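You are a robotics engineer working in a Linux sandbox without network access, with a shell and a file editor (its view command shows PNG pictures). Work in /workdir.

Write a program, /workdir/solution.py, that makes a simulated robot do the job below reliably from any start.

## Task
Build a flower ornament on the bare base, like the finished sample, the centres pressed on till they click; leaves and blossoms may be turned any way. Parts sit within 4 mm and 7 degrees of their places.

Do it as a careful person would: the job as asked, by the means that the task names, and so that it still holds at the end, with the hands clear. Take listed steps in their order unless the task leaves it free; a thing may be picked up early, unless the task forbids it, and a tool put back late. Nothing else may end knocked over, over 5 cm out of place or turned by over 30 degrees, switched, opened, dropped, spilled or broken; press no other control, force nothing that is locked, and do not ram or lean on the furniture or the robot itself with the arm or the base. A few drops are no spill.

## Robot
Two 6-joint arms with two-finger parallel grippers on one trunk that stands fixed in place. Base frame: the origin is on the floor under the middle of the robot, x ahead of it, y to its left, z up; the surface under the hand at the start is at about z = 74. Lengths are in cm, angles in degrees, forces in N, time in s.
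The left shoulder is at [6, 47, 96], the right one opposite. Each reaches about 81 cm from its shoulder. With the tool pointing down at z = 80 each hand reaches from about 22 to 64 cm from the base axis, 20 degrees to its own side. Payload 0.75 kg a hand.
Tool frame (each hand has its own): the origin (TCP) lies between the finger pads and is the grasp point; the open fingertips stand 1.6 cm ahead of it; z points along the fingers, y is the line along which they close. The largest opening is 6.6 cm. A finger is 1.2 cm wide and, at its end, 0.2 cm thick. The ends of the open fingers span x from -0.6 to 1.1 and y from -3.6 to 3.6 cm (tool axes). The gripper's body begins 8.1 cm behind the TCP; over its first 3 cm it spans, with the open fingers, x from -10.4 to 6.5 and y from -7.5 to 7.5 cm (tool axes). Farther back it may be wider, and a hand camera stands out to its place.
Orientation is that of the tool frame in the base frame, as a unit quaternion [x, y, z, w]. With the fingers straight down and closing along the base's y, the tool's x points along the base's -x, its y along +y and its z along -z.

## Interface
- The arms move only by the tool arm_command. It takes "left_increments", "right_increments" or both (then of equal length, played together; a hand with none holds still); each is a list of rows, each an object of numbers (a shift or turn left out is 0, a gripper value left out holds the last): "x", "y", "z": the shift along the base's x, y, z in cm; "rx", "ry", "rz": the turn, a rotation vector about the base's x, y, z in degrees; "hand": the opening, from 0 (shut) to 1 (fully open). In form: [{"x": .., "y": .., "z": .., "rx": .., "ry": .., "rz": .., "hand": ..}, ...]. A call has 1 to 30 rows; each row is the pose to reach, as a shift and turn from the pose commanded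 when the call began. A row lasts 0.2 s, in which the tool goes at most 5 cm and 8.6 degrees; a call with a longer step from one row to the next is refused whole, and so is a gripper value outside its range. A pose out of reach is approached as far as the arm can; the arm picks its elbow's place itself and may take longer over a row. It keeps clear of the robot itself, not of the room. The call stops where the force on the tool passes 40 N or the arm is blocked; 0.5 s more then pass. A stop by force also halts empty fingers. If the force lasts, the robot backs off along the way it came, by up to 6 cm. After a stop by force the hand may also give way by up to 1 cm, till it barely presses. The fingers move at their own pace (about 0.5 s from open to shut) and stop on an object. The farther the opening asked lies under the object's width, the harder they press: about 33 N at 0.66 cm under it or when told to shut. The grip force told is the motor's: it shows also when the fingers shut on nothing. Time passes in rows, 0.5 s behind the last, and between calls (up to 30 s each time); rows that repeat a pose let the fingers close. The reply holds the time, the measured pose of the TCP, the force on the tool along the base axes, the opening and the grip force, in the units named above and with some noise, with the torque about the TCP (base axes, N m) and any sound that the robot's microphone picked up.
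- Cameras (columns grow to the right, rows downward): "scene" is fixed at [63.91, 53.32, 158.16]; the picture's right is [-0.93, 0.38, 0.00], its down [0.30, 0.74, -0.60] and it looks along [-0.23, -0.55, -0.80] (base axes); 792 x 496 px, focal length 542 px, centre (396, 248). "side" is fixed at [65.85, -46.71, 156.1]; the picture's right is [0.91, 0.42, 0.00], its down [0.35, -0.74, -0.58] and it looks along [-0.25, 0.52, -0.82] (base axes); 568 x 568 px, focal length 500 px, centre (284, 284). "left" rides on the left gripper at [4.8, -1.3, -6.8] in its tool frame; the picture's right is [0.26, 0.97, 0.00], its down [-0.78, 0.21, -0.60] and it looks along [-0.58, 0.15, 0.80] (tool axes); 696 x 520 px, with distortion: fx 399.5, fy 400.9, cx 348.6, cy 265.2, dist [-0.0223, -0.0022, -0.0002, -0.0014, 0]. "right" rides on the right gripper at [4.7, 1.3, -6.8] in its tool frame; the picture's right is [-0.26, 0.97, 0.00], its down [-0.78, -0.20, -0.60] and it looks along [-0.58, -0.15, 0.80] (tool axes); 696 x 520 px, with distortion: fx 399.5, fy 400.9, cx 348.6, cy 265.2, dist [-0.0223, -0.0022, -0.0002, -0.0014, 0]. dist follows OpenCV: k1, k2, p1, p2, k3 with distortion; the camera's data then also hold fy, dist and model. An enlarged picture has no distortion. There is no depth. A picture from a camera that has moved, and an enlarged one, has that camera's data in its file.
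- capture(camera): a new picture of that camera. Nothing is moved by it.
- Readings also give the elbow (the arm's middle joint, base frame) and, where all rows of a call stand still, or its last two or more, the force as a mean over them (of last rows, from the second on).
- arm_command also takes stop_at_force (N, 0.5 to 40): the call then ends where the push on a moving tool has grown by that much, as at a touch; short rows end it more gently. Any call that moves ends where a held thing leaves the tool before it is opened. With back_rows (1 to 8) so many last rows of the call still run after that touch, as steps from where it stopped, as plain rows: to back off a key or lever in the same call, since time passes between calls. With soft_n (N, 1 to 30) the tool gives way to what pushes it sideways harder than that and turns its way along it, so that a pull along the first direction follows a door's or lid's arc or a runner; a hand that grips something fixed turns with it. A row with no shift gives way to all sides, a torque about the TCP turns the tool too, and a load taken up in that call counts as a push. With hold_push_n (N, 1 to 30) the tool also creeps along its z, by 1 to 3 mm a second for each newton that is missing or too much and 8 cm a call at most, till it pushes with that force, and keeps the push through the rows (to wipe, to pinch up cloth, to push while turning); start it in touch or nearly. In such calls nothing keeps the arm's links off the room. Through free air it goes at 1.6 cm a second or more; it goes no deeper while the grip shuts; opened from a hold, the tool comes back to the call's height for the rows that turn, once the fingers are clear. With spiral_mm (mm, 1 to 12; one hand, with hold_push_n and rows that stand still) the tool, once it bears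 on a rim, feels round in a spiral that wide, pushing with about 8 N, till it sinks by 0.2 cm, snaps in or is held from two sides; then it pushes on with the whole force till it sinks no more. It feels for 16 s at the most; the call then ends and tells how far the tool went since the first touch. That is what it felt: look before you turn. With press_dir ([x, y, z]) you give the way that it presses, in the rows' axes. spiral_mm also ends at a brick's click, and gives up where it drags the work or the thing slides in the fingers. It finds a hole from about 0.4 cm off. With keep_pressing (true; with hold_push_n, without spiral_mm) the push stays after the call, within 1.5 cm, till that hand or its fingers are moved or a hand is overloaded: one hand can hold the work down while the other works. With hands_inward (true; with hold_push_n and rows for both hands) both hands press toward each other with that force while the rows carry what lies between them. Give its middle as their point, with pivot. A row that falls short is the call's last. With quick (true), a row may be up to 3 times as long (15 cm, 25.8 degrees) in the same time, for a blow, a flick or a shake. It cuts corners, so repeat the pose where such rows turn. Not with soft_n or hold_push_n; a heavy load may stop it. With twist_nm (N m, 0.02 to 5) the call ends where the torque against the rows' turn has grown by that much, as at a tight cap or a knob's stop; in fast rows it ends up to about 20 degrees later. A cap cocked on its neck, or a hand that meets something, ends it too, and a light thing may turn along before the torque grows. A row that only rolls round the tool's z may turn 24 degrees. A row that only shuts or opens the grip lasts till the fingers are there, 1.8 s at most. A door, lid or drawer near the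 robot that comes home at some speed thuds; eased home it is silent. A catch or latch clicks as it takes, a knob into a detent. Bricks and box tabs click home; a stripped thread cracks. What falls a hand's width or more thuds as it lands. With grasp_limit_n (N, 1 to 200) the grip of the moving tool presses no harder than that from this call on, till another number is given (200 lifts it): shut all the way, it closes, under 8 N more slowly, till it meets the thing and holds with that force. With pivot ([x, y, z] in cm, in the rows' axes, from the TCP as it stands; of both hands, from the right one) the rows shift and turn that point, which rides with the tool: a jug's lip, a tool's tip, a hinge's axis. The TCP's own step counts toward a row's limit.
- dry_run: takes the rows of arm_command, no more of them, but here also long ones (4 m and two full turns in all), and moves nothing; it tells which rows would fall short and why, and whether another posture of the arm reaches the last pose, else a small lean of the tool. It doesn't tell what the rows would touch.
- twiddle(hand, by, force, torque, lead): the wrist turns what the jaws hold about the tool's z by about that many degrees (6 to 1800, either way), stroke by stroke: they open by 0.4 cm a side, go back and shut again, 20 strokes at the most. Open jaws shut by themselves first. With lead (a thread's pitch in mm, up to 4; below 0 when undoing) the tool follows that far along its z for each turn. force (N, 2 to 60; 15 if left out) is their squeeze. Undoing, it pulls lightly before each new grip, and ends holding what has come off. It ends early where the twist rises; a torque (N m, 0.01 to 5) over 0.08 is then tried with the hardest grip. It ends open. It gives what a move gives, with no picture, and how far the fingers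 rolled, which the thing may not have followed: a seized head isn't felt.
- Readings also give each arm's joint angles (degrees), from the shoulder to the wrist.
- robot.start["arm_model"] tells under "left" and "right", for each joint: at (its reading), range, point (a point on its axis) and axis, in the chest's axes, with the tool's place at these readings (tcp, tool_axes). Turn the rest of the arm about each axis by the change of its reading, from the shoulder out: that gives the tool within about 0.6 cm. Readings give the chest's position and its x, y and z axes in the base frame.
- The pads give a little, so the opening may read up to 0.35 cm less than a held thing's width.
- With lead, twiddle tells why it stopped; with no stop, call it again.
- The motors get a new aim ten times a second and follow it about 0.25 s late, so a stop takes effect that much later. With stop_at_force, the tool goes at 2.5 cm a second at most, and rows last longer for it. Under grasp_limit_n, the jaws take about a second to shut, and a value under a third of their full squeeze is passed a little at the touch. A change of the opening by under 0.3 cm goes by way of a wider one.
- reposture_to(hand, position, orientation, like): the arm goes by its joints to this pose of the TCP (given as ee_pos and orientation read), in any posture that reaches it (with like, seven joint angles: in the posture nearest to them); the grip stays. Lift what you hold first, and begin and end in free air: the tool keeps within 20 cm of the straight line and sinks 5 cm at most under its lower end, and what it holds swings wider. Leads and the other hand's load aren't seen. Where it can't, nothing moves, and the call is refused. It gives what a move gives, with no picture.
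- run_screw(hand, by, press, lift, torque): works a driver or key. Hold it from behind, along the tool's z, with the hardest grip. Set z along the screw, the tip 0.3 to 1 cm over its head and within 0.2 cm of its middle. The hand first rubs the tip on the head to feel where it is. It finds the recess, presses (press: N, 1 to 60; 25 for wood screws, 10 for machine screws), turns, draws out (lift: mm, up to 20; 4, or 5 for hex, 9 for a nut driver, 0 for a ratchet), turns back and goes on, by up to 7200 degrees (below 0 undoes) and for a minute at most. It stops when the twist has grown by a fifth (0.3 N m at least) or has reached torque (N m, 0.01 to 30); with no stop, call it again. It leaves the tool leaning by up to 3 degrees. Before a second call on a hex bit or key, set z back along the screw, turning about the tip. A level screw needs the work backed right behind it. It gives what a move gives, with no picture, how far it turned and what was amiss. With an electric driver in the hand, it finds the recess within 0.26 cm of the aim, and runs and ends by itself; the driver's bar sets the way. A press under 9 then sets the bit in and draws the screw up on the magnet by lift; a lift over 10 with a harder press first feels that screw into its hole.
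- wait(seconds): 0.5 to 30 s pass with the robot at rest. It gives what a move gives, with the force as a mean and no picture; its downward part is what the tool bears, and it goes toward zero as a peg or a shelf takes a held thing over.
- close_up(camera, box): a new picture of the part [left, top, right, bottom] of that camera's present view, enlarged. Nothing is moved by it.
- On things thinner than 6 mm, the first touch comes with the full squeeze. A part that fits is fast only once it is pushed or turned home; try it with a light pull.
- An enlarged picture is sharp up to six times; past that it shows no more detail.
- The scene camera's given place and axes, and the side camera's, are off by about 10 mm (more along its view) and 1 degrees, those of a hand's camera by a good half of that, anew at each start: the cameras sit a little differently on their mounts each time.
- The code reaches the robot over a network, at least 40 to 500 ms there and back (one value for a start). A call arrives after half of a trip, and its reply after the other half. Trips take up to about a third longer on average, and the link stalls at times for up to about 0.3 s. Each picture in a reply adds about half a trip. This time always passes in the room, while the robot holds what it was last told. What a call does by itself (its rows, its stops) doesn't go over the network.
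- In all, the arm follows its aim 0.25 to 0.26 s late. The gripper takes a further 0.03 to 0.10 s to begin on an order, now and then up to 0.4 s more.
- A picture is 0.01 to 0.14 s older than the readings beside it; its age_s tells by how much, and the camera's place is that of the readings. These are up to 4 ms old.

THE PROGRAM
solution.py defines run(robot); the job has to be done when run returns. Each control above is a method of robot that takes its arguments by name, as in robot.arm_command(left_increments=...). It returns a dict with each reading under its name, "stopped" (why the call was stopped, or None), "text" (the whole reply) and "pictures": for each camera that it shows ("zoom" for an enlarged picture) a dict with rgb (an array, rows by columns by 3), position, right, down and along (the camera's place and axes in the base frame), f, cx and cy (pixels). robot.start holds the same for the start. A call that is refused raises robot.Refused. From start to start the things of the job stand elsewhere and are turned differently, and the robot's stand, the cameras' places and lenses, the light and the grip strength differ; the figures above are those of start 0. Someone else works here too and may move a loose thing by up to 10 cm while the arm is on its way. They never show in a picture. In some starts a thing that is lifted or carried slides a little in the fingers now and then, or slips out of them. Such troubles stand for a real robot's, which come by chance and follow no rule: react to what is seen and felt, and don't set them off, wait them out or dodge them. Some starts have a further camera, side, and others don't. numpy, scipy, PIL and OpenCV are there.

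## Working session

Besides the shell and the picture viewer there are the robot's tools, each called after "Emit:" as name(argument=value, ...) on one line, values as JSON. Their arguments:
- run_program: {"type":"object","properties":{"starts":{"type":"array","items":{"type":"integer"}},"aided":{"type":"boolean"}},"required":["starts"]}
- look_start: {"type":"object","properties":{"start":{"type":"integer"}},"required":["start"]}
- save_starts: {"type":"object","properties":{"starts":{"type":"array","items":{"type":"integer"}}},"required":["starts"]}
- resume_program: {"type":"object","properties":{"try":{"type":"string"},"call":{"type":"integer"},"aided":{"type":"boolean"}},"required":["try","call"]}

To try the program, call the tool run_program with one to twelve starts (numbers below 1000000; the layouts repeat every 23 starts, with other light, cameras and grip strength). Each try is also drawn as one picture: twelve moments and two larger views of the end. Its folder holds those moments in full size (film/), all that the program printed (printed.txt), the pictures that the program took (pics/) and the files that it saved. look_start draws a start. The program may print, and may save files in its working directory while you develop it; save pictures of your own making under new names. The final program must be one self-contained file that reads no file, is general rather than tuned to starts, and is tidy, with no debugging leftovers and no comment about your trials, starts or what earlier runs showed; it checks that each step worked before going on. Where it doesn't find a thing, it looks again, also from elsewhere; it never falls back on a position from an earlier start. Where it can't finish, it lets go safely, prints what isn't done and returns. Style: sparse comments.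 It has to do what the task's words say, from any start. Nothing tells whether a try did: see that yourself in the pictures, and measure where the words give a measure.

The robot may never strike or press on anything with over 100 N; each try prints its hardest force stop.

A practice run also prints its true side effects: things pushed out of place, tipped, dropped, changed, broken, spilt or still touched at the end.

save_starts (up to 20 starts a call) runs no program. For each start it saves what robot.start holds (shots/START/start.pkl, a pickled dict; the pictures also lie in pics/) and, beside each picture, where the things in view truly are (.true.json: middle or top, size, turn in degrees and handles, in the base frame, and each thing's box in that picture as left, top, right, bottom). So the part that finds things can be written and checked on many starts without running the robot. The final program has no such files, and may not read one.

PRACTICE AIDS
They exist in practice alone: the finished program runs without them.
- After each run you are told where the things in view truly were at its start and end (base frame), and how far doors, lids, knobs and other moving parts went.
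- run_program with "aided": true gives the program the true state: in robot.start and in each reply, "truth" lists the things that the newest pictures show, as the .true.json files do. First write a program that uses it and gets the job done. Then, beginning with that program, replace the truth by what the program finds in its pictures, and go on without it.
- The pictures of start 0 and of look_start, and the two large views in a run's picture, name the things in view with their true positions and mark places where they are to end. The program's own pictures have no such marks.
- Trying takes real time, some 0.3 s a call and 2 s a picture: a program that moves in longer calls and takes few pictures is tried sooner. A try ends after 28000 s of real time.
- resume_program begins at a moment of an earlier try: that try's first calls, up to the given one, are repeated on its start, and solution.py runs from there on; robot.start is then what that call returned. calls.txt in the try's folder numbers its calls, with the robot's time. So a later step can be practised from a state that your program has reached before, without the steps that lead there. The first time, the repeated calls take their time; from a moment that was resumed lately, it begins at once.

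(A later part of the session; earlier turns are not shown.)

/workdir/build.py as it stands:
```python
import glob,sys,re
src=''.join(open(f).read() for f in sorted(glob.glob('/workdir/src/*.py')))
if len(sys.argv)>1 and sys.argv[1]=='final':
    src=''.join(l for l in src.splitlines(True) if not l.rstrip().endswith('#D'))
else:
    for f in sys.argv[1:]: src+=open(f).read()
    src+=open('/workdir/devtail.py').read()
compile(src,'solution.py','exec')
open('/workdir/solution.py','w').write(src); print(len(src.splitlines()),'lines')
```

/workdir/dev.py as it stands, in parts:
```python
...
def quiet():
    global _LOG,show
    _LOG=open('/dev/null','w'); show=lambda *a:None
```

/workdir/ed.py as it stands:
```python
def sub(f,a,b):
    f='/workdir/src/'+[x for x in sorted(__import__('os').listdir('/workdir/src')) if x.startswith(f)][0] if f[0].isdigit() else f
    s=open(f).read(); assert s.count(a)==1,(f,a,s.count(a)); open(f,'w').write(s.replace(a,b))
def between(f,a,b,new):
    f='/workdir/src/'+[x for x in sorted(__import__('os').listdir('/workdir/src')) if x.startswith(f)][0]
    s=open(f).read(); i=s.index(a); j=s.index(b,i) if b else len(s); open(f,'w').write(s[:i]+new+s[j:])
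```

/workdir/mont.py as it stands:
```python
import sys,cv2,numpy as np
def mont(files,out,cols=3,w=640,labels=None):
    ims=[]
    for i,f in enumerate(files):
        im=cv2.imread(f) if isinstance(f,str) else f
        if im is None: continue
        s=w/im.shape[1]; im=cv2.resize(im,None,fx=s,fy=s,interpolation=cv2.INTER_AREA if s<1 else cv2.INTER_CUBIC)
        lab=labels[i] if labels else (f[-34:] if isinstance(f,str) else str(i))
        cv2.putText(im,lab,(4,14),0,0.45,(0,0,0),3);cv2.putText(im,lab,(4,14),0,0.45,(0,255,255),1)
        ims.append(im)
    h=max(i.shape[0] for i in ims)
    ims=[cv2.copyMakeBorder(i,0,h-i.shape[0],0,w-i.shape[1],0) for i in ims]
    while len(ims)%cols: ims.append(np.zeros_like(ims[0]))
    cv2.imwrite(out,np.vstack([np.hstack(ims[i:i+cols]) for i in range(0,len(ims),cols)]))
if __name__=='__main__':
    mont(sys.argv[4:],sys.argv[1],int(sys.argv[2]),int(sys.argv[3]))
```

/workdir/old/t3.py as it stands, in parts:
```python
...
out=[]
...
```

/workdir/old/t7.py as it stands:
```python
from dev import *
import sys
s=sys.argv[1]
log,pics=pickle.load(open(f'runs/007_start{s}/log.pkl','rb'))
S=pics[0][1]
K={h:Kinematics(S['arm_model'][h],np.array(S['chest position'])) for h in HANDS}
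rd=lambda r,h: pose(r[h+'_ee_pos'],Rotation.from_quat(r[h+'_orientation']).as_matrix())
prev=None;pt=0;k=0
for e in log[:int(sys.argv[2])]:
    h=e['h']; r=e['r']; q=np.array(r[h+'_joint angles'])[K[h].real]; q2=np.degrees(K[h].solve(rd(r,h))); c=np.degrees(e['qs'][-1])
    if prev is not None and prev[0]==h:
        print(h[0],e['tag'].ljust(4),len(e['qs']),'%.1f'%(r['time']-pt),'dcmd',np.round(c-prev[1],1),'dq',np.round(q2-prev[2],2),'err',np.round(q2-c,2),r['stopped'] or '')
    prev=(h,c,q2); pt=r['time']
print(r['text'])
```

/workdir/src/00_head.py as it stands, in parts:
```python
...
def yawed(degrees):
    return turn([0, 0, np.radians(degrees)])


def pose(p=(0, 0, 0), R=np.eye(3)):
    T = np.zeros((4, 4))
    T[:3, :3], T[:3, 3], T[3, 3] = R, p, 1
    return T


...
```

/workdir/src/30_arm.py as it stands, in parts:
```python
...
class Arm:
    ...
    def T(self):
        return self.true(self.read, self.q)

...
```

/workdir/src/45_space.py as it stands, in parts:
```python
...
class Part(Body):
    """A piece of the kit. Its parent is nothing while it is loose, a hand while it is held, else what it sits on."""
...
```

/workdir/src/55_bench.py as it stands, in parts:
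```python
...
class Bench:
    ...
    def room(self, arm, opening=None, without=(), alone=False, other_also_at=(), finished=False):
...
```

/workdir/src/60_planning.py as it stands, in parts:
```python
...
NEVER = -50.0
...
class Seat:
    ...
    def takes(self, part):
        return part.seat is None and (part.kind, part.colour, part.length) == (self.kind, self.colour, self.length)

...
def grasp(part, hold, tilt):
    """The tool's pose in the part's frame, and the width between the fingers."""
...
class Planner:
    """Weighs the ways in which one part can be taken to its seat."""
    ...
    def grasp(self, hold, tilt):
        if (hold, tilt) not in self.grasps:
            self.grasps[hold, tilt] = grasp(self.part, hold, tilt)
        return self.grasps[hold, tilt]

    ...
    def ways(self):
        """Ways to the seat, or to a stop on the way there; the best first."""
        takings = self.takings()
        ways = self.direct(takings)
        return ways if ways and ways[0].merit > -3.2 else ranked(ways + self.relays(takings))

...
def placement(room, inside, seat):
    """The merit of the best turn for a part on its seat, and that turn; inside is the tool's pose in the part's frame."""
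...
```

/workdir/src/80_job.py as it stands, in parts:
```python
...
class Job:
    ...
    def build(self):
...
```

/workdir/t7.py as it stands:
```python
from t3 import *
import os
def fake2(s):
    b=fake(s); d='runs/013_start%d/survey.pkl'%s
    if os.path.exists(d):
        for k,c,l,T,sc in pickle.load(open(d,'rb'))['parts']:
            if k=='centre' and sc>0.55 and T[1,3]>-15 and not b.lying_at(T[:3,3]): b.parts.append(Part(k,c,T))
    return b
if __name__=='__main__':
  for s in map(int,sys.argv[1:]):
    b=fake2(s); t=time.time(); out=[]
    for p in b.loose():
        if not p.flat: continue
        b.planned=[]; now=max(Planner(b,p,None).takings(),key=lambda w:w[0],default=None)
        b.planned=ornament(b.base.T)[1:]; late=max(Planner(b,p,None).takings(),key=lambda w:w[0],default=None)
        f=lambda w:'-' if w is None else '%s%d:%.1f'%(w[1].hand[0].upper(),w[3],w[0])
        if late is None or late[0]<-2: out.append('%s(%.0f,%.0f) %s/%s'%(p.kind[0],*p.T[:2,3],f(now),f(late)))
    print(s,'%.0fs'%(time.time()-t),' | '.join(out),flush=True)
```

Emit:
run_program(starts=[0,3,12,5], aided=true)

```text
start 0: the program ran to its end; ended at 182 s after 101 calls; force stops 0; side effects: none; picture: runs/019_start0/film.png
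truly, at the start (base frame, cm): bare clay base middle [51.3, -0.5, 76.2], turned -90.0 degrees; short stem middle [35.4, 20.7, 80.7], turned -100.0 degrees; clay leaf pair middle [64.7, 17.5, 74.5], turned 99.0 degrees; pink clay blossom middle [46.0, 29.6, 74.5], turned 67.0 degrees; tallest stem middle [46.0, 18.9, 82.7], turned -100.0 degrees; clay leaf pair middle [39.9, 6.6, 74.5], turned 2.0 degrees; blue clay blossom middle [38.6, -0.5, 74.5], turned -58.0 degrees; shortest stem middle [40.7, 19.8, 79.7], turned -100.0 degrees; clay leaf pair middle [54.1, -22.3, 74.5], turned 11.0 degrees; white clay blossom middle [39.4, -16.5, 74.5], turned 169.0 degrees; tall stem middle [51.3, 17.9, 81.7], turned -100.0 degrees; clay leaf pair middle [62.6, 10.1, 74.5], turned 6.0 degrees; purple clay blossom middle [28.2, -21.2, 74.5], turned -94.0 degrees; red heart bead middle [64.3, -22.2, 74.6], turned -102.0 degrees; orange heart bead middle [29.3, 4.9, 74.6], turned -147.0 degrees; flower centre middle [27.9, 15.7, 74.7], turned 5.0 degrees
truly, at the end (base frame, cm): bare clay base middle [51.3, -0.5, 76.2], turned -90.0 degrees; short stem middle [35.4, 20.7, 80.7], turned -100.0 degrees; clay leaf pair middle [64.7, 17.5, 74.5], turned 99.0 degrees; pink clay blossom middle [46.0, 29.6, 74.5], turned 67.0 degrees; tallest stem middle [46.0, 18.9, 82.7], turned -100.0 degrees; clay leaf pair middle [39.9, 6.6, 74.5], turned 2.0 degrees; blue clay blossom middle [38.6, -0.5, 74.5], turned -58.0 degrees; shortest stem middle [40.7, 19.8, 79.7], turned -100.0 degrees; clay leaf pair middle [54.1, -22.3, 74.5], turned 11.0 degrees; white clay blossom middle [39.4, -16.5, 74.5], turned 169.0 degrees; tall stem middle [51.3, 17.9, 81.7], turned -100.0 degrees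; clay leaf pair middle [62.6, 10.1, 74.5], turned 6.0 degrees; purple clay blossom middle [28.2, -21.2, 74.5], turned -94.0 degrees; red heart bead middle [48.9, 6.5, 77.8], turned -90.0 degrees; orange heart bead middle [48.9, -7.5, 77.8], turned -90.0 degrees; flower centre middle [27.9, 15.7, 74.7], turned 5.0 degrees
Trying again: the red heart is not where it was.
          ~~~~~~~~~^^^^^^
  File "solution.py", line 2122, in fill
    self.clear_the_way()
    ~~~~~~~~~~~~~~~~~~^^
  File "solution.py", line 2103, in clear_the_way
    for way in [] if part.handy else planner.relays(planner.takings())[:1]:
                                     ~~~~~~~~~~~~~~^^^^^^^^^^^^^^^^^^^
  File "solution.py", line 1705, in relays
    ways += [there[0]._replace(merit=0.6 * (there[0].merit + on) - 2.2)] * (on > NEVER)
            ~~~~~~~~~~~~~~~~~~~~~~~~~~~~~~~~~~~~~~~~~~~~~~~~~~~~~~~~~~~~~^~~~~~~~~~~~~~
TypeError: can't multiply sequence by non-int of type 'numpy.bool'

start 3: the program ran to its end; ended at 358 s after 226 calls; force stops 0; side effects: none; picture: runs/019_start3/film.png
truly, at the start (base frame, cm): bare clay base middle [56.2, -5.1, 76.2], turned -114.0 degrees; short stem middle [30.8, 13.9, 80.7], turned -91.0 degrees; clay leaf pair middle [34.9, 22.0, 74.5], turned 63.0 degrees; pink clay blossom middle [25.7, 22.8, 74.5], turned 70.0 degrees; tallest stem middle [41.6, 13.7, 82.7], turned -91.0 degrees; clay leaf pair middle [27.0, -15.1, 74.5], turned -21.0 degrees; blue clay blossom middle [23.0, 0.1, 74.5], turned 16.0 degrees; shortest stem middle [36.2, 13.8, 79.7], turned -91.0 degrees; clay leaf pair middle [32.4, -4.0, 74.5], turned 108.0 degrees; white clay blossom middle [68.3, -25.9, 74.5], turned -27.0 degrees; tall stem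 middle [47.0, 13.6, 81.7], turned -91.0 degrees; clay leaf pair middle [32.6, -23.2, 74.5], turned -40.0 degrees; purple clay blossom middle [54.9, -27.4, 74.5], turned 164.0 degrees; red heart bead middle [44.3, -25.9, 74.6], turned -82.0 degrees; orange heart bead middle [40.3, -9.3, 74.6], turned 73.0 degrees; flower centre middle [19.7, 10.0, 74.7], turned -83.0 degrees
truly, at the end (base frame, cm): bare clay base middle [56.2, -5.1, 76.2], turned -114.0 degrees; short stem middle [30.7, 13.8, 80.7], turned -91.0 degrees; clay leaf pair middle [34.9, 22.0, 74.5], turned 63.0 degrees; pink clay blossom middle [25.7, 22.8, 74.5], turned 70.0 degrees; tallest stem middle [41.5, 13.6, 82.7], turned -91.0 degrees; clay leaf pair middle [27.0, -15.1, 74.5], turned -21.0 degrees; blue clay blossom middle [23.0, 0.1, 74.5], turned 16.0 degrees; shortest stem middle [56.9, -9.3, 79.8], turned -149.0 degrees; clay leaf pair middle [32.4, -4.0, 74.5], turned 108.0 degrees; white clay blossom middle [68.3, -25.9, 74.5], turned -27.0 degrees; tall stem middle [46.9, 13.5, 81.7], turned -91.0 degrees; clay leaf pair middle [32.6, -23.2, 74.5], turned -40.0 degrees; purple clay blossom middle [54.9, -27.4, 74.5], turned 164.0 degrees; red heart bead middle [56.8, 2.2, 77.8], turned -114.0 degrees; orange heart bead middle [51.1, -10.6, 77.8], turned -114.0 degrees; flower centre middle [19.7, 10.0, 74.7], turned -83.0 degrees
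Trying again: the red heart is not where it was.
                                                       ~~~~~~~~~~~~~~~~~~~~~~~~~~~~~~~~~~~~^^
  File "solution.py", line 1694, in ways
    return ways if ways and ways[0].merit > -3.2 else ranked(ways + self.relays(takings))
                                                                    ~~~~~~~~~~~^^^^^^^^^
  File "solution.py", line 1705, in relays
    ways += [there[0]._replace(merit=0.6 * (there[0].merit + on) - 2.2)] * (on > NEVER)
            ~~~~~~~~~~~~~~~~~~~~~~~~~~~~~~~~~~~~~~~~~~~~~~~~~~~~~~~~~~~~~^~~~~~~~~~~~~~
TypeError: can't multiply sequence by non-int of type 'numpy.bool'

start 12: the program ran to its end; ended at 133 s after 81 calls; force stops 0; side effects: none; picture: runs/019_start12/film.png
truly, at the start (base frame, cm): bare clay base middle [45.5, 4.2, 76.2], turned 96.0 degrees; short stem middle [31.2, 24.5, 80.7], turned -79.0 degrees; clay leaf pair middle [54.7, 23.5, 74.5], turned 4.0 degrees; pink clay blossom middle [21.7, 16.3, 74.5], turned -114.0 degrees; tallest stem middle [41.8, 26.5, 82.7], turned -79.0 degrees; clay leaf pair middle [28.4, -8.2, 74.5], turned -90.0 degrees; blue clay blossom middle [20.6, 5.6, 74.5], turned -64.0 degrees; shortest stem middle [36.5, 25.5, 79.7], turned -79.0 degrees; clay leaf pair middle [61.9, -12.6, 74.5], turned 69.0 degrees; white clay blossom middle [53.0, -16.4, 74.5], turned -35.0 degrees; tall stem middle [47.1, 27.6, 81.7], turned -79.0 degrees; clay leaf pair middle [30.4, 1.3, 74.5], turned 116.0 degrees; purple clay blossom middle [32.2, -18.3, 74.5], turned 7.0 degrees; red heart bead middle [52.9, -23.8, 74.6], turned -179.0 degrees; orange heart bead middle [43.4, -18.5, 74.6], turned -49.0 degrees; flower centre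 middle [53.2, 31.6, 74.7], turned -84.0 degrees
truly, at the end (base frame, cm): bare clay base middle [45.5, 4.2, 76.2], turned 96.0 degrees; short stem middle [31.2, 24.5, 80.7], turned -79.0 degrees; clay leaf pair middle [54.7, 23.5, 74.5], turned 4.0 degrees; pink clay blossom middle [21.7, 16.3, 74.5], turned -114.0 degrees; tallest stem middle [41.8, 26.5, 82.7], turned -79.0 degrees; clay leaf pair middle [28.4, -8.2, 74.5], turned -90.0 degrees; blue clay blossom middle [20.6, 5.6, 74.5], turned -64.0 degrees; shortest stem middle [36.5, 25.5, 79.7], turned -79.0 degrees; clay leaf pair middle [61.9, -12.6, 74.5], turned 69.0 degrees; white clay blossom middle [53.0, -16.4, 74.5], turned -35.0 degrees; tall stem middle [47.1, 27.6, 81.7], turned -79.0 degrees; clay leaf pair middle [30.4, 1.3, 74.5], turned 116.0 degrees; purple clay blossom middle [32.2, -18.3, 74.5], turned 7.0 degrees; red heart bead middle [48.7, -2.4, 77.8], turned 97.0 degrees; orange heart bead middle [43.4, -18.5, 74.6], turned -49.0 degrees; flower centre middle [53.2, 31.6, 74.7], turned -84.0 degrees
                                                       ~~~~~~~~~~~~~~~~~~~~~~~~~~~~~~~~~~~~^^
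  File "solution.py", line 1694, in ways
    return ways if ways and ways[0].merit > -3.2 else ranked(ways + self.relays(takings))
                                                                    ~~~~~~~~~~~^^^^^^^^^
  File "solution.py", line 1705, in relays
    ways += [there[0]._replace(merit=0.6 * (there[0].merit + on) - 2.2)] * (on > NEVER)
            ~~~~~~~~~~~~~~~~~~~~~~~~~~~~~~~~~~~~~~~~~~~~~~~~~~~~~~~~~~~~~^~~~~~~~~~~~~~
TypeError: can't multiply sequence by non-int of type 'numpy.bool'

start 5: the program ran to its end; ended at 111 s after 70 calls; force stops 0; side effects: none; picture: runs/019_start5/film.png
truly, at the start (base frame, cm): bare clay base middle [50.8, -9.0, 76.2], turned -89.0 degrees; short stem middle [37.0, 12.3, 80.7], turned -87.0 degrees; clay leaf pair middle [65.9, 10.8, 74.5], turned -86.0 degrees; pink clay blossom middle [30.7, 0.3, 74.5], turned -101.0 degrees; tallest stem middle [47.8, 12.9, 82.7], turned -87.0 degrees; clay leaf pair middle [39.2, 4.1, 74.5], turned -144.0 degrees; blue clay blossom middle [30.8, -12.2, 74.5], turned -38.0 degrees; shortest stem middle [42.4, 12.6, 79.7], turned -87.0 degrees; clay leaf pair middle [39.7, -15.9, 74.5], turned 26.0 degrees; white clay blossom middle [59.6, -30.7, 74.5], turned 111.0 degrees; tall stem middle [53.2, 13.2, 81.7], turned -87.0 degrees; clay leaf pair middle [40.2, -30.8, 74.5], turned -86.0 degrees; purple clay blossom middle [33.2, -24.6, 74.5], turned 129.0 degrees; red heart bead middle [50.6, -32.1, 74.6], turned -163.0 degrees; orange heart bead middle [63.6, -5.5, 74.6], turned -82.0 degrees; flower centre middle [60.1, 15.9, 74.7], turned -117.0 degrees
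truly, at the end (base frame, cm): bare clay base middle [50.8, -9.0, 76.2], turned -89.0 degrees; short stem middle [37.0, 12.3, 80.7], turned -87.0 degrees; clay leaf pair middle [65.9, 10.8, 74.5], turned -86.0 degrees; pink clay blossom middle [30.7, 0.3, 74.5], turned -101.0 degrees; tallest stem middle [47.8, 12.9, 82.7], turned -87.0 degrees; clay leaf pair middle [39.2, 4.1, 74.5], turned -144.0 degrees; blue clay blossom middle [30.8, -12.2, 74.5], turned -38.0 degrees; shortest stem middle [42.4, 12.6, 79.7], turned -87.0 degrees; clay leaf pair middle [39.7, -15.9, 74.5], turned 26.0 degrees; white clay blossom middle [59.6, -30.7, 74.5], turned 111.0 degrees; tall stem middle [53.2, 13.2, 81.7], turned -87.0 degrees; clay leaf pair middle [40.2, -30.8, 74.5], turned -86.0 degrees; purple clay blossom middle [33.2, -24.6, 74.5], turned 129.0 degrees; red heart bead middle [48.3, -2.1, 77.8], turned -89.0 degrees; orange heart bead middle [63.6, -5.5, 74.6], turned -82.0 degrees; flower centre middle [60.1, 15.9, 74.7], turned -117.0 degrees
                                                       ~~~~~~~~~~~~~~~~~~~~~~~~~~~~~~~~~~~~^^
  File "solution.py", line 1694, in ways
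    return ways if ways and ways[0].merit > -3.2 else ranked(ways + self.relays(takings))
                                                                    ~~~~~~~~~~~^^^^^^^^^
  File "solution.py", line 1705, in relays
    ways += [there[0]._replace(merit=0.6 * (there[0].merit + on) - 2.2)] * (on > NEVER)
            ~~~~~~~~~~~~~~~~~~~~~~~~~~~~~~~~~~~~~~~~~~~~~~~~~~~~~~~~~~~~~^~~~~~~~~~~~~~
TypeError: can't multiply sequence by non-int of type 'numpy.bool'
```

```bash
cd /workdir; for d in runs/019*; do echo $d; grep -c MOVE $d/log.txt; grep "FAIL\|NO WAY\|Error\|cpu\|  ! " $d/log.txt | cut -c1-170 | head -14; done
```

```text
runs/019_start0
3
[49 91] FAILED the red heart is not where it was
TypeError: can't multiply sequence by non-int of type 'numpy.bool'
[101 181] cpu 31.66
runs/019_start12
1
TypeError: can't multiply sequence by non-int of type 'numpy.bool'
[81 132] cpu 30.83
runs/019_start3
4
[105 154] FAILED the red heart is not where it was
TypeError: can't multiply sequence by non-int of type 'numpy.bool'
[226 357] cpu 50.21
runs/019_start5
1
TypeError: can't multiply sequence by non-int of type 'numpy.bool'
[70 111] cpu 26.32
```

```bash
cd /workdir && python3 - <<'E'
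from ed import *
sub('60','''                ways += [there[0]._replace(merit=0.6 * (there[0].merit + on) - 2.2)] * (on > NEVER)
''','''                ways.append(there[0]._replace(merit=0.6 * (there[0].merit + on) - 2.2 if on > NEVER else on))
''')
E
for d in runs/019*; do echo $d $(ls $d/pics/*zoom.png | wc -l) $(stat -c %y $d/pics/* | cut -c12-19 | sort | sed -n '1p;$p') $(stat -c %y $d/log.txt $d/film.png | cut -c12-19); done; grep -h "MOVE\|dip\|inspect\|FAIL" runs/019_start3/log.txt runs/019_start0/log.txt | cut -c1-170
```

```text
runs/019_start0 48 00:00:00 00:00:00 22:07:15 00:00:00
runs/019_start12 48 00:00:00 00:00:00 22:05:59 00:00:00
runs/019_start3 115 00:00:00 00:00:00 22:13:17 00:00:00
runs/019_start5 35 00:00:00 00:00:00 22:05:26 00:00:00
[101 144] MOVE the red heart [ 44.49 -25.51  73.96] -2.35 right (138, -0.39, -0.0) 42 to the red heart
[105 154] FAILED the red heart is not where it was
[132 185] MOVE the red heart [ 42.75 -34.68  74.04] -2.43 right (138, -0.39, -0.0) 42 to the red heart
[149 218]   dip 0.65 [-0.    0.54  0.58] trim [-0.42  0.17  0.06] [-0.1  0.   1.7]
[152 222]   dip 0.50 [-0.01  0.08  0.5 ] trim [-0.46  0.18  0.06] [0.2 0.3 0.4]
[153 224]   dip -0.60 [-0.15  0.05 -0.16] trim [-0.51  0.12  0.06] [-3.1 -4.4  2.3]
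[154 227]   dip -0.60 [-0.06  0.04 -0.46] trim [-0.54  0.1   0.06] [-3.1 -4.1  0.9]
[155 229]   dip -1.45 [-0.09  0.09 -0.94] trim [-0.6   0.08  0.06] [-1.8 -3.1  1.7]
[156 230]   dip -1.45 [-0.09  0.09 -0.98] trim [-0.66  0.06  0.06] [-1.1 -3.2  2.5]
[160 234]   inspect 0.97 12.43 0.05 lean [-0.56  0.66] [0. 0.] [(0.9788656187087805, 12.42618002373666), (0.96181200186081, 12.209233277726934)]
[160 234] MOVE the orange heart [39.92 -8.7  74.  ] -0.04 right (90, 0.64, -0.0) 26 to the orange heart
[179 275]   dip 0.65 [-0.05  0.05  0.67] trim [-0.06 -0.02 -0.01] [0.1 0.6 0.6]
[182 278]   dip 0.50 [ 0.05 -0.    0.5 ] trim [-0.05 -0.   -0.02] [ 0.4 -0.2  0.8]
[183 281]   dip -0.60 [-0.09 -0.02 -0.13] trim [-0.06 -0.05 -0.02] [-3.2 -2.7  5.4]
[184 284]   dip -0.60 [-0.12 -0.02 -0.1 ] trim [-0.08 -0.11 -0.02] [-1.5 -2.2  5.5]
[185 286]   dip 0.60 [ 0.17 -0.03  0.47] trim [-0.03 -0.03  0.04] [-0.6  0.   0.8]
[188 289]   dip -0.60 [-0.06 -0.04 -0.15] trim [-0.02 -0.07  0.04] [-1.7 -1.7  5.7]
[189 292]   dip -0.60 [-0.04 -0.07 -0.21] trim [ 0.03 -0.07  0.04] [-4.  -3.9  4.8]
[190 295]   dip -0.60 [-0.08 -0.02 -0.16] trim [-0.03 -0.11  0.04] [-1.8 -0.7  6.8]
[191 297]   dip 0.60 [-0.05 -0.15  0.59] trim [ 0.03 -0.17  0.05] [-0.6 -0.4  0.4]
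[194 301]   dip -0.60 [ 0.09  0.33 -0.03] trim [-0.05 -0.09  0.05] [-2.6 -2.2  5.6]
[195 303]   dip -0.60 [ 0.02 -0.16 -0.57] trim [ 0.01 -0.04  0.05] [ 0.3 -1.   1. ]
[196 305]   dip -1.45 [-0.   -0.12 -1.13] trim [ 0.07 -0.06  0.05] [-4.2 -3.8  5.5]
[200 309]   inspect 0.80 13.66 0.02 lean [-0.92  0.19] [0. 0.] [(0.7828202144184802, 13.659486573436503), (0.813995676818108, 12.169884977092014)]
[200 309] MOVE the 9.6 cm stem [35.64 14.19 74.78] -0.19 right (84, 0.0, 0.0) 38 to the 9.6 cm stem
[216 344]   dip 0.65 [-0.22 -0.1   0.74] trim [ 0.01 -0.21 -0.08] [0.5 1.  0.7]
[219 347]   dip 0.50 [0.   0.02 0.5 ] trim [-0.   -0.2  -0.08] [ 0.7 -0.1  1.3]
[220 350]   dip -0.60 [-0.01  0.05 -0.51] trim [-0.02 -0.2  -0.08] [1.5 0.5 0.6]
[221 352]   dip -1.71 [-0.04  0.01 -1.61] trim [-0.04 -0.21 -0.08] [1.5 0.2 2.1]
[222 353]   dip -2.35 [-0.03  0.03 -2.21] trim [-0.06 -0.22 -0.08] [ 0.7 -0.7  3.3]
[226 357]   inspect 1.00 12.72 -0.12 lean [-0.28 -0.01] [0. 0.] [(1.0, 12.721703960852626), (1.0, 7.03566487852872)]
[45 73] MOVE the red heart [ 64.86 -21.17  73.97] -1.30 right (138, -0.39, -0.0) 37 to the red heart
[49 91] FAILED the red heart is not where it was
[51 96] MOVE the red heart [ 60.33 -26.53  74.02] -1.41 right (138, -0.39, -0.0) 32 to the red heart
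[67 126]   dip 0.65 [0.21 0.36 0.66] trim [-0.31  0.17 -0.01] [ 0.5 -0.9  0.8]
[70 129]   dip 0.50 [-0.08 -0.08  0.51] trim [-0.27  0.14 -0.03] [0.4 0.2 1.3]
[71 132]   dip -0.60 [-0.04 -0.15 -0.71] trim [-0.2   0.12 -0.03] [-1.3 -3.3  1.4]
[72 134]   dip -1.45 [-0.14 -0.01 -1.04] trim [-0.19  0.05 -0.03] [ -8.1 -10.7   6.3]
[73 135]   dip -1.45 [-0.14 -0.01 -1.04] trim [-0.18 -0.02 -0.03] [-7.2 -8.6  7. ]
[77 140]   inspect 0.96 12.48 0.02 lean [-0.4   0.22] [0. 0.] [(0.9751067917876023, 12.478232530773457), (0.9423784245468694, 12.363087768942941)]
[77 140] MOVE the orange heart [29.53  5.29 73.99] -0.70 right (138, -0.39, -0.0) 26 to the orange heart
[92 169]   dip 0.65 [-0.31 -0.24  0.8 ] trim [ 0.21 -0.26 -0.13] [-0.4  1.1  0.7]
[95 172]   dip 0.50 [-0.15 -0.16  0.47] trim [ 0.29 -0.33 -0.13] [ 0.  -0.7  1.3]
[96 175]   dip -0.60 [-0.05 -0.12 -0.62] trim [ 0.35 -0.36 -0.13] [0.1 0.6 1.4]
[97 177]   dip -1.45 [-0.1  -0.08 -1.14] trim [ 0.39 -0.4  -0.13] [-2.2 -2.8  6.1]
[101 181]   inspect 0.78 13.23 0.04 lean [-0.73  0.26] [0. 0.] [(0.7061164314303462, 13.227107895466315), (0.8649342452745427, 12.050252911897198)]
```

```bash
cd /workdir && cat > t13.py <<'E'
from t7 import *
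import dev
dev.quiet()
class FakeJob(Job):
    def move(self,part,way):
        pl=Planner(self.bench,part,way.to); ins,w=pl.grasp(way.hold,way.tilt); yaw=placement(pl.room(way.arm,w,way.to),ins,way.to)[1]
        self.out.append('%s%s%d:%.1f%s'%(part.kind[0],way.arm.hand[0].upper(),way.tilt,way.merit,'' if way.to in self.seats else '>'))
        part.parent=way.to.host; part.local=way.to.local@pose(R=yawed(yaw)); part.handy=True
        if way.to in self.seats: part.seat,way.to.part=way.to,part
    def candidates(self,seat):
        P=[p for p in self.bench.parts if seat.takes(p)]
        if not P:
            p=Part(seat.kind,seat.colour,seat.local,seat.length); p.parent=seat.host; p.seat=seat; seat.part=p; self.bench.parts.append(p)
        return P
if __name__=='__main__':
  for s in map(int,sys.argv[1:]):
    b=fake2(s); t=time.time(); j=FakeJob(b); j.out=[]; j.build()
    print(s,'%.0fs'%(time.time()-t),' '.join(o for o in j.out if '>' in o or float(o.split(':')[1])<-2.5),'LEFT',[(str(p),p.T[:2,3].round().tolist()) for p in b.parts if p.seat is None and any(x.part is None and x.takes(p) and (x.after is None or x.after.part) for x in j.seats)],flush=True)
E
(python3 t13.py 0 1 2 3 4 5 6 7 8 9 10 11 > /tmp/a.txt 2>&1 &) ; timeout 560 python3 t13.py 12 13 14 15 16 17 18 19 20 21 22 > /tmp/b.txt 2>&1; sleep 10; cat /tmp/a.txt /tmp/b.txt
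```

```text
0 26s lL32:-3.1> LEFT []
1 25s lL32:-3.6> LEFT []
2 39s lR32:-2.5> cL26:-2.2> LEFT []
3 46s cL26:-2.2> cL48:-2.9 LEFT []
4 24s bR42:-4.0> cL19:-2.2> LEFT []
5 31s hR42:-3.7> sL38:-3.0> cL19:-2.3> LEFT []
6 33s bR26:-2.2> cL32:-3.0> cL26:-4.2> LEFT []
7 44s bR32:-2.3> lL32:-2.4> cL26:-2.2> LEFT [('the green leaf', [63.0, -6.0])]
8 25s hR32:-3.0 bR32:-3.3> cL26:-2.2> LEFT []
12 17s hR26:-2.2> LEFT []
13 24s bR32:-2.4> cL26:-2.2> lL48:-3.2 LEFT []
14 24s lL26:-3.7> LEFT []
15 34s hL26:-2.8 hR37:-3.2> LEFT []
16 32s hR32:-3.7> lL32:-3.2> LEFT []
17 32s hL37:-5.5> LEFT []
18 26s lL32:-3.3> LEFT []
19 30s cL26:-2.2> lL26:-2.5> LEFT []
20 26s lL26:-3.9> lL10:-3.3> lR42:-4.7> LEFT []
21 25s lL37:-4.3> lR48:-4.1> LEFT [('the red heart', [63.0, -2.0])]
22 25s hR37:-2.9> lR32:-3.4> cR48:-3.4> LEFT []
```

```bash
cd /workdir && cat /tmp/a.txt | tail -3; python3 build.py
```

```text
9 41s cL37:-4.2> cL32:-2.5> LEFT []
10 21s lL37:-3.2> LEFT []
11 33s hR19:-2.7> lL42:-4.7> cL26:-2.3> sR63:-3.0 cL26:-2.2> LEFT []
2225 lines
```

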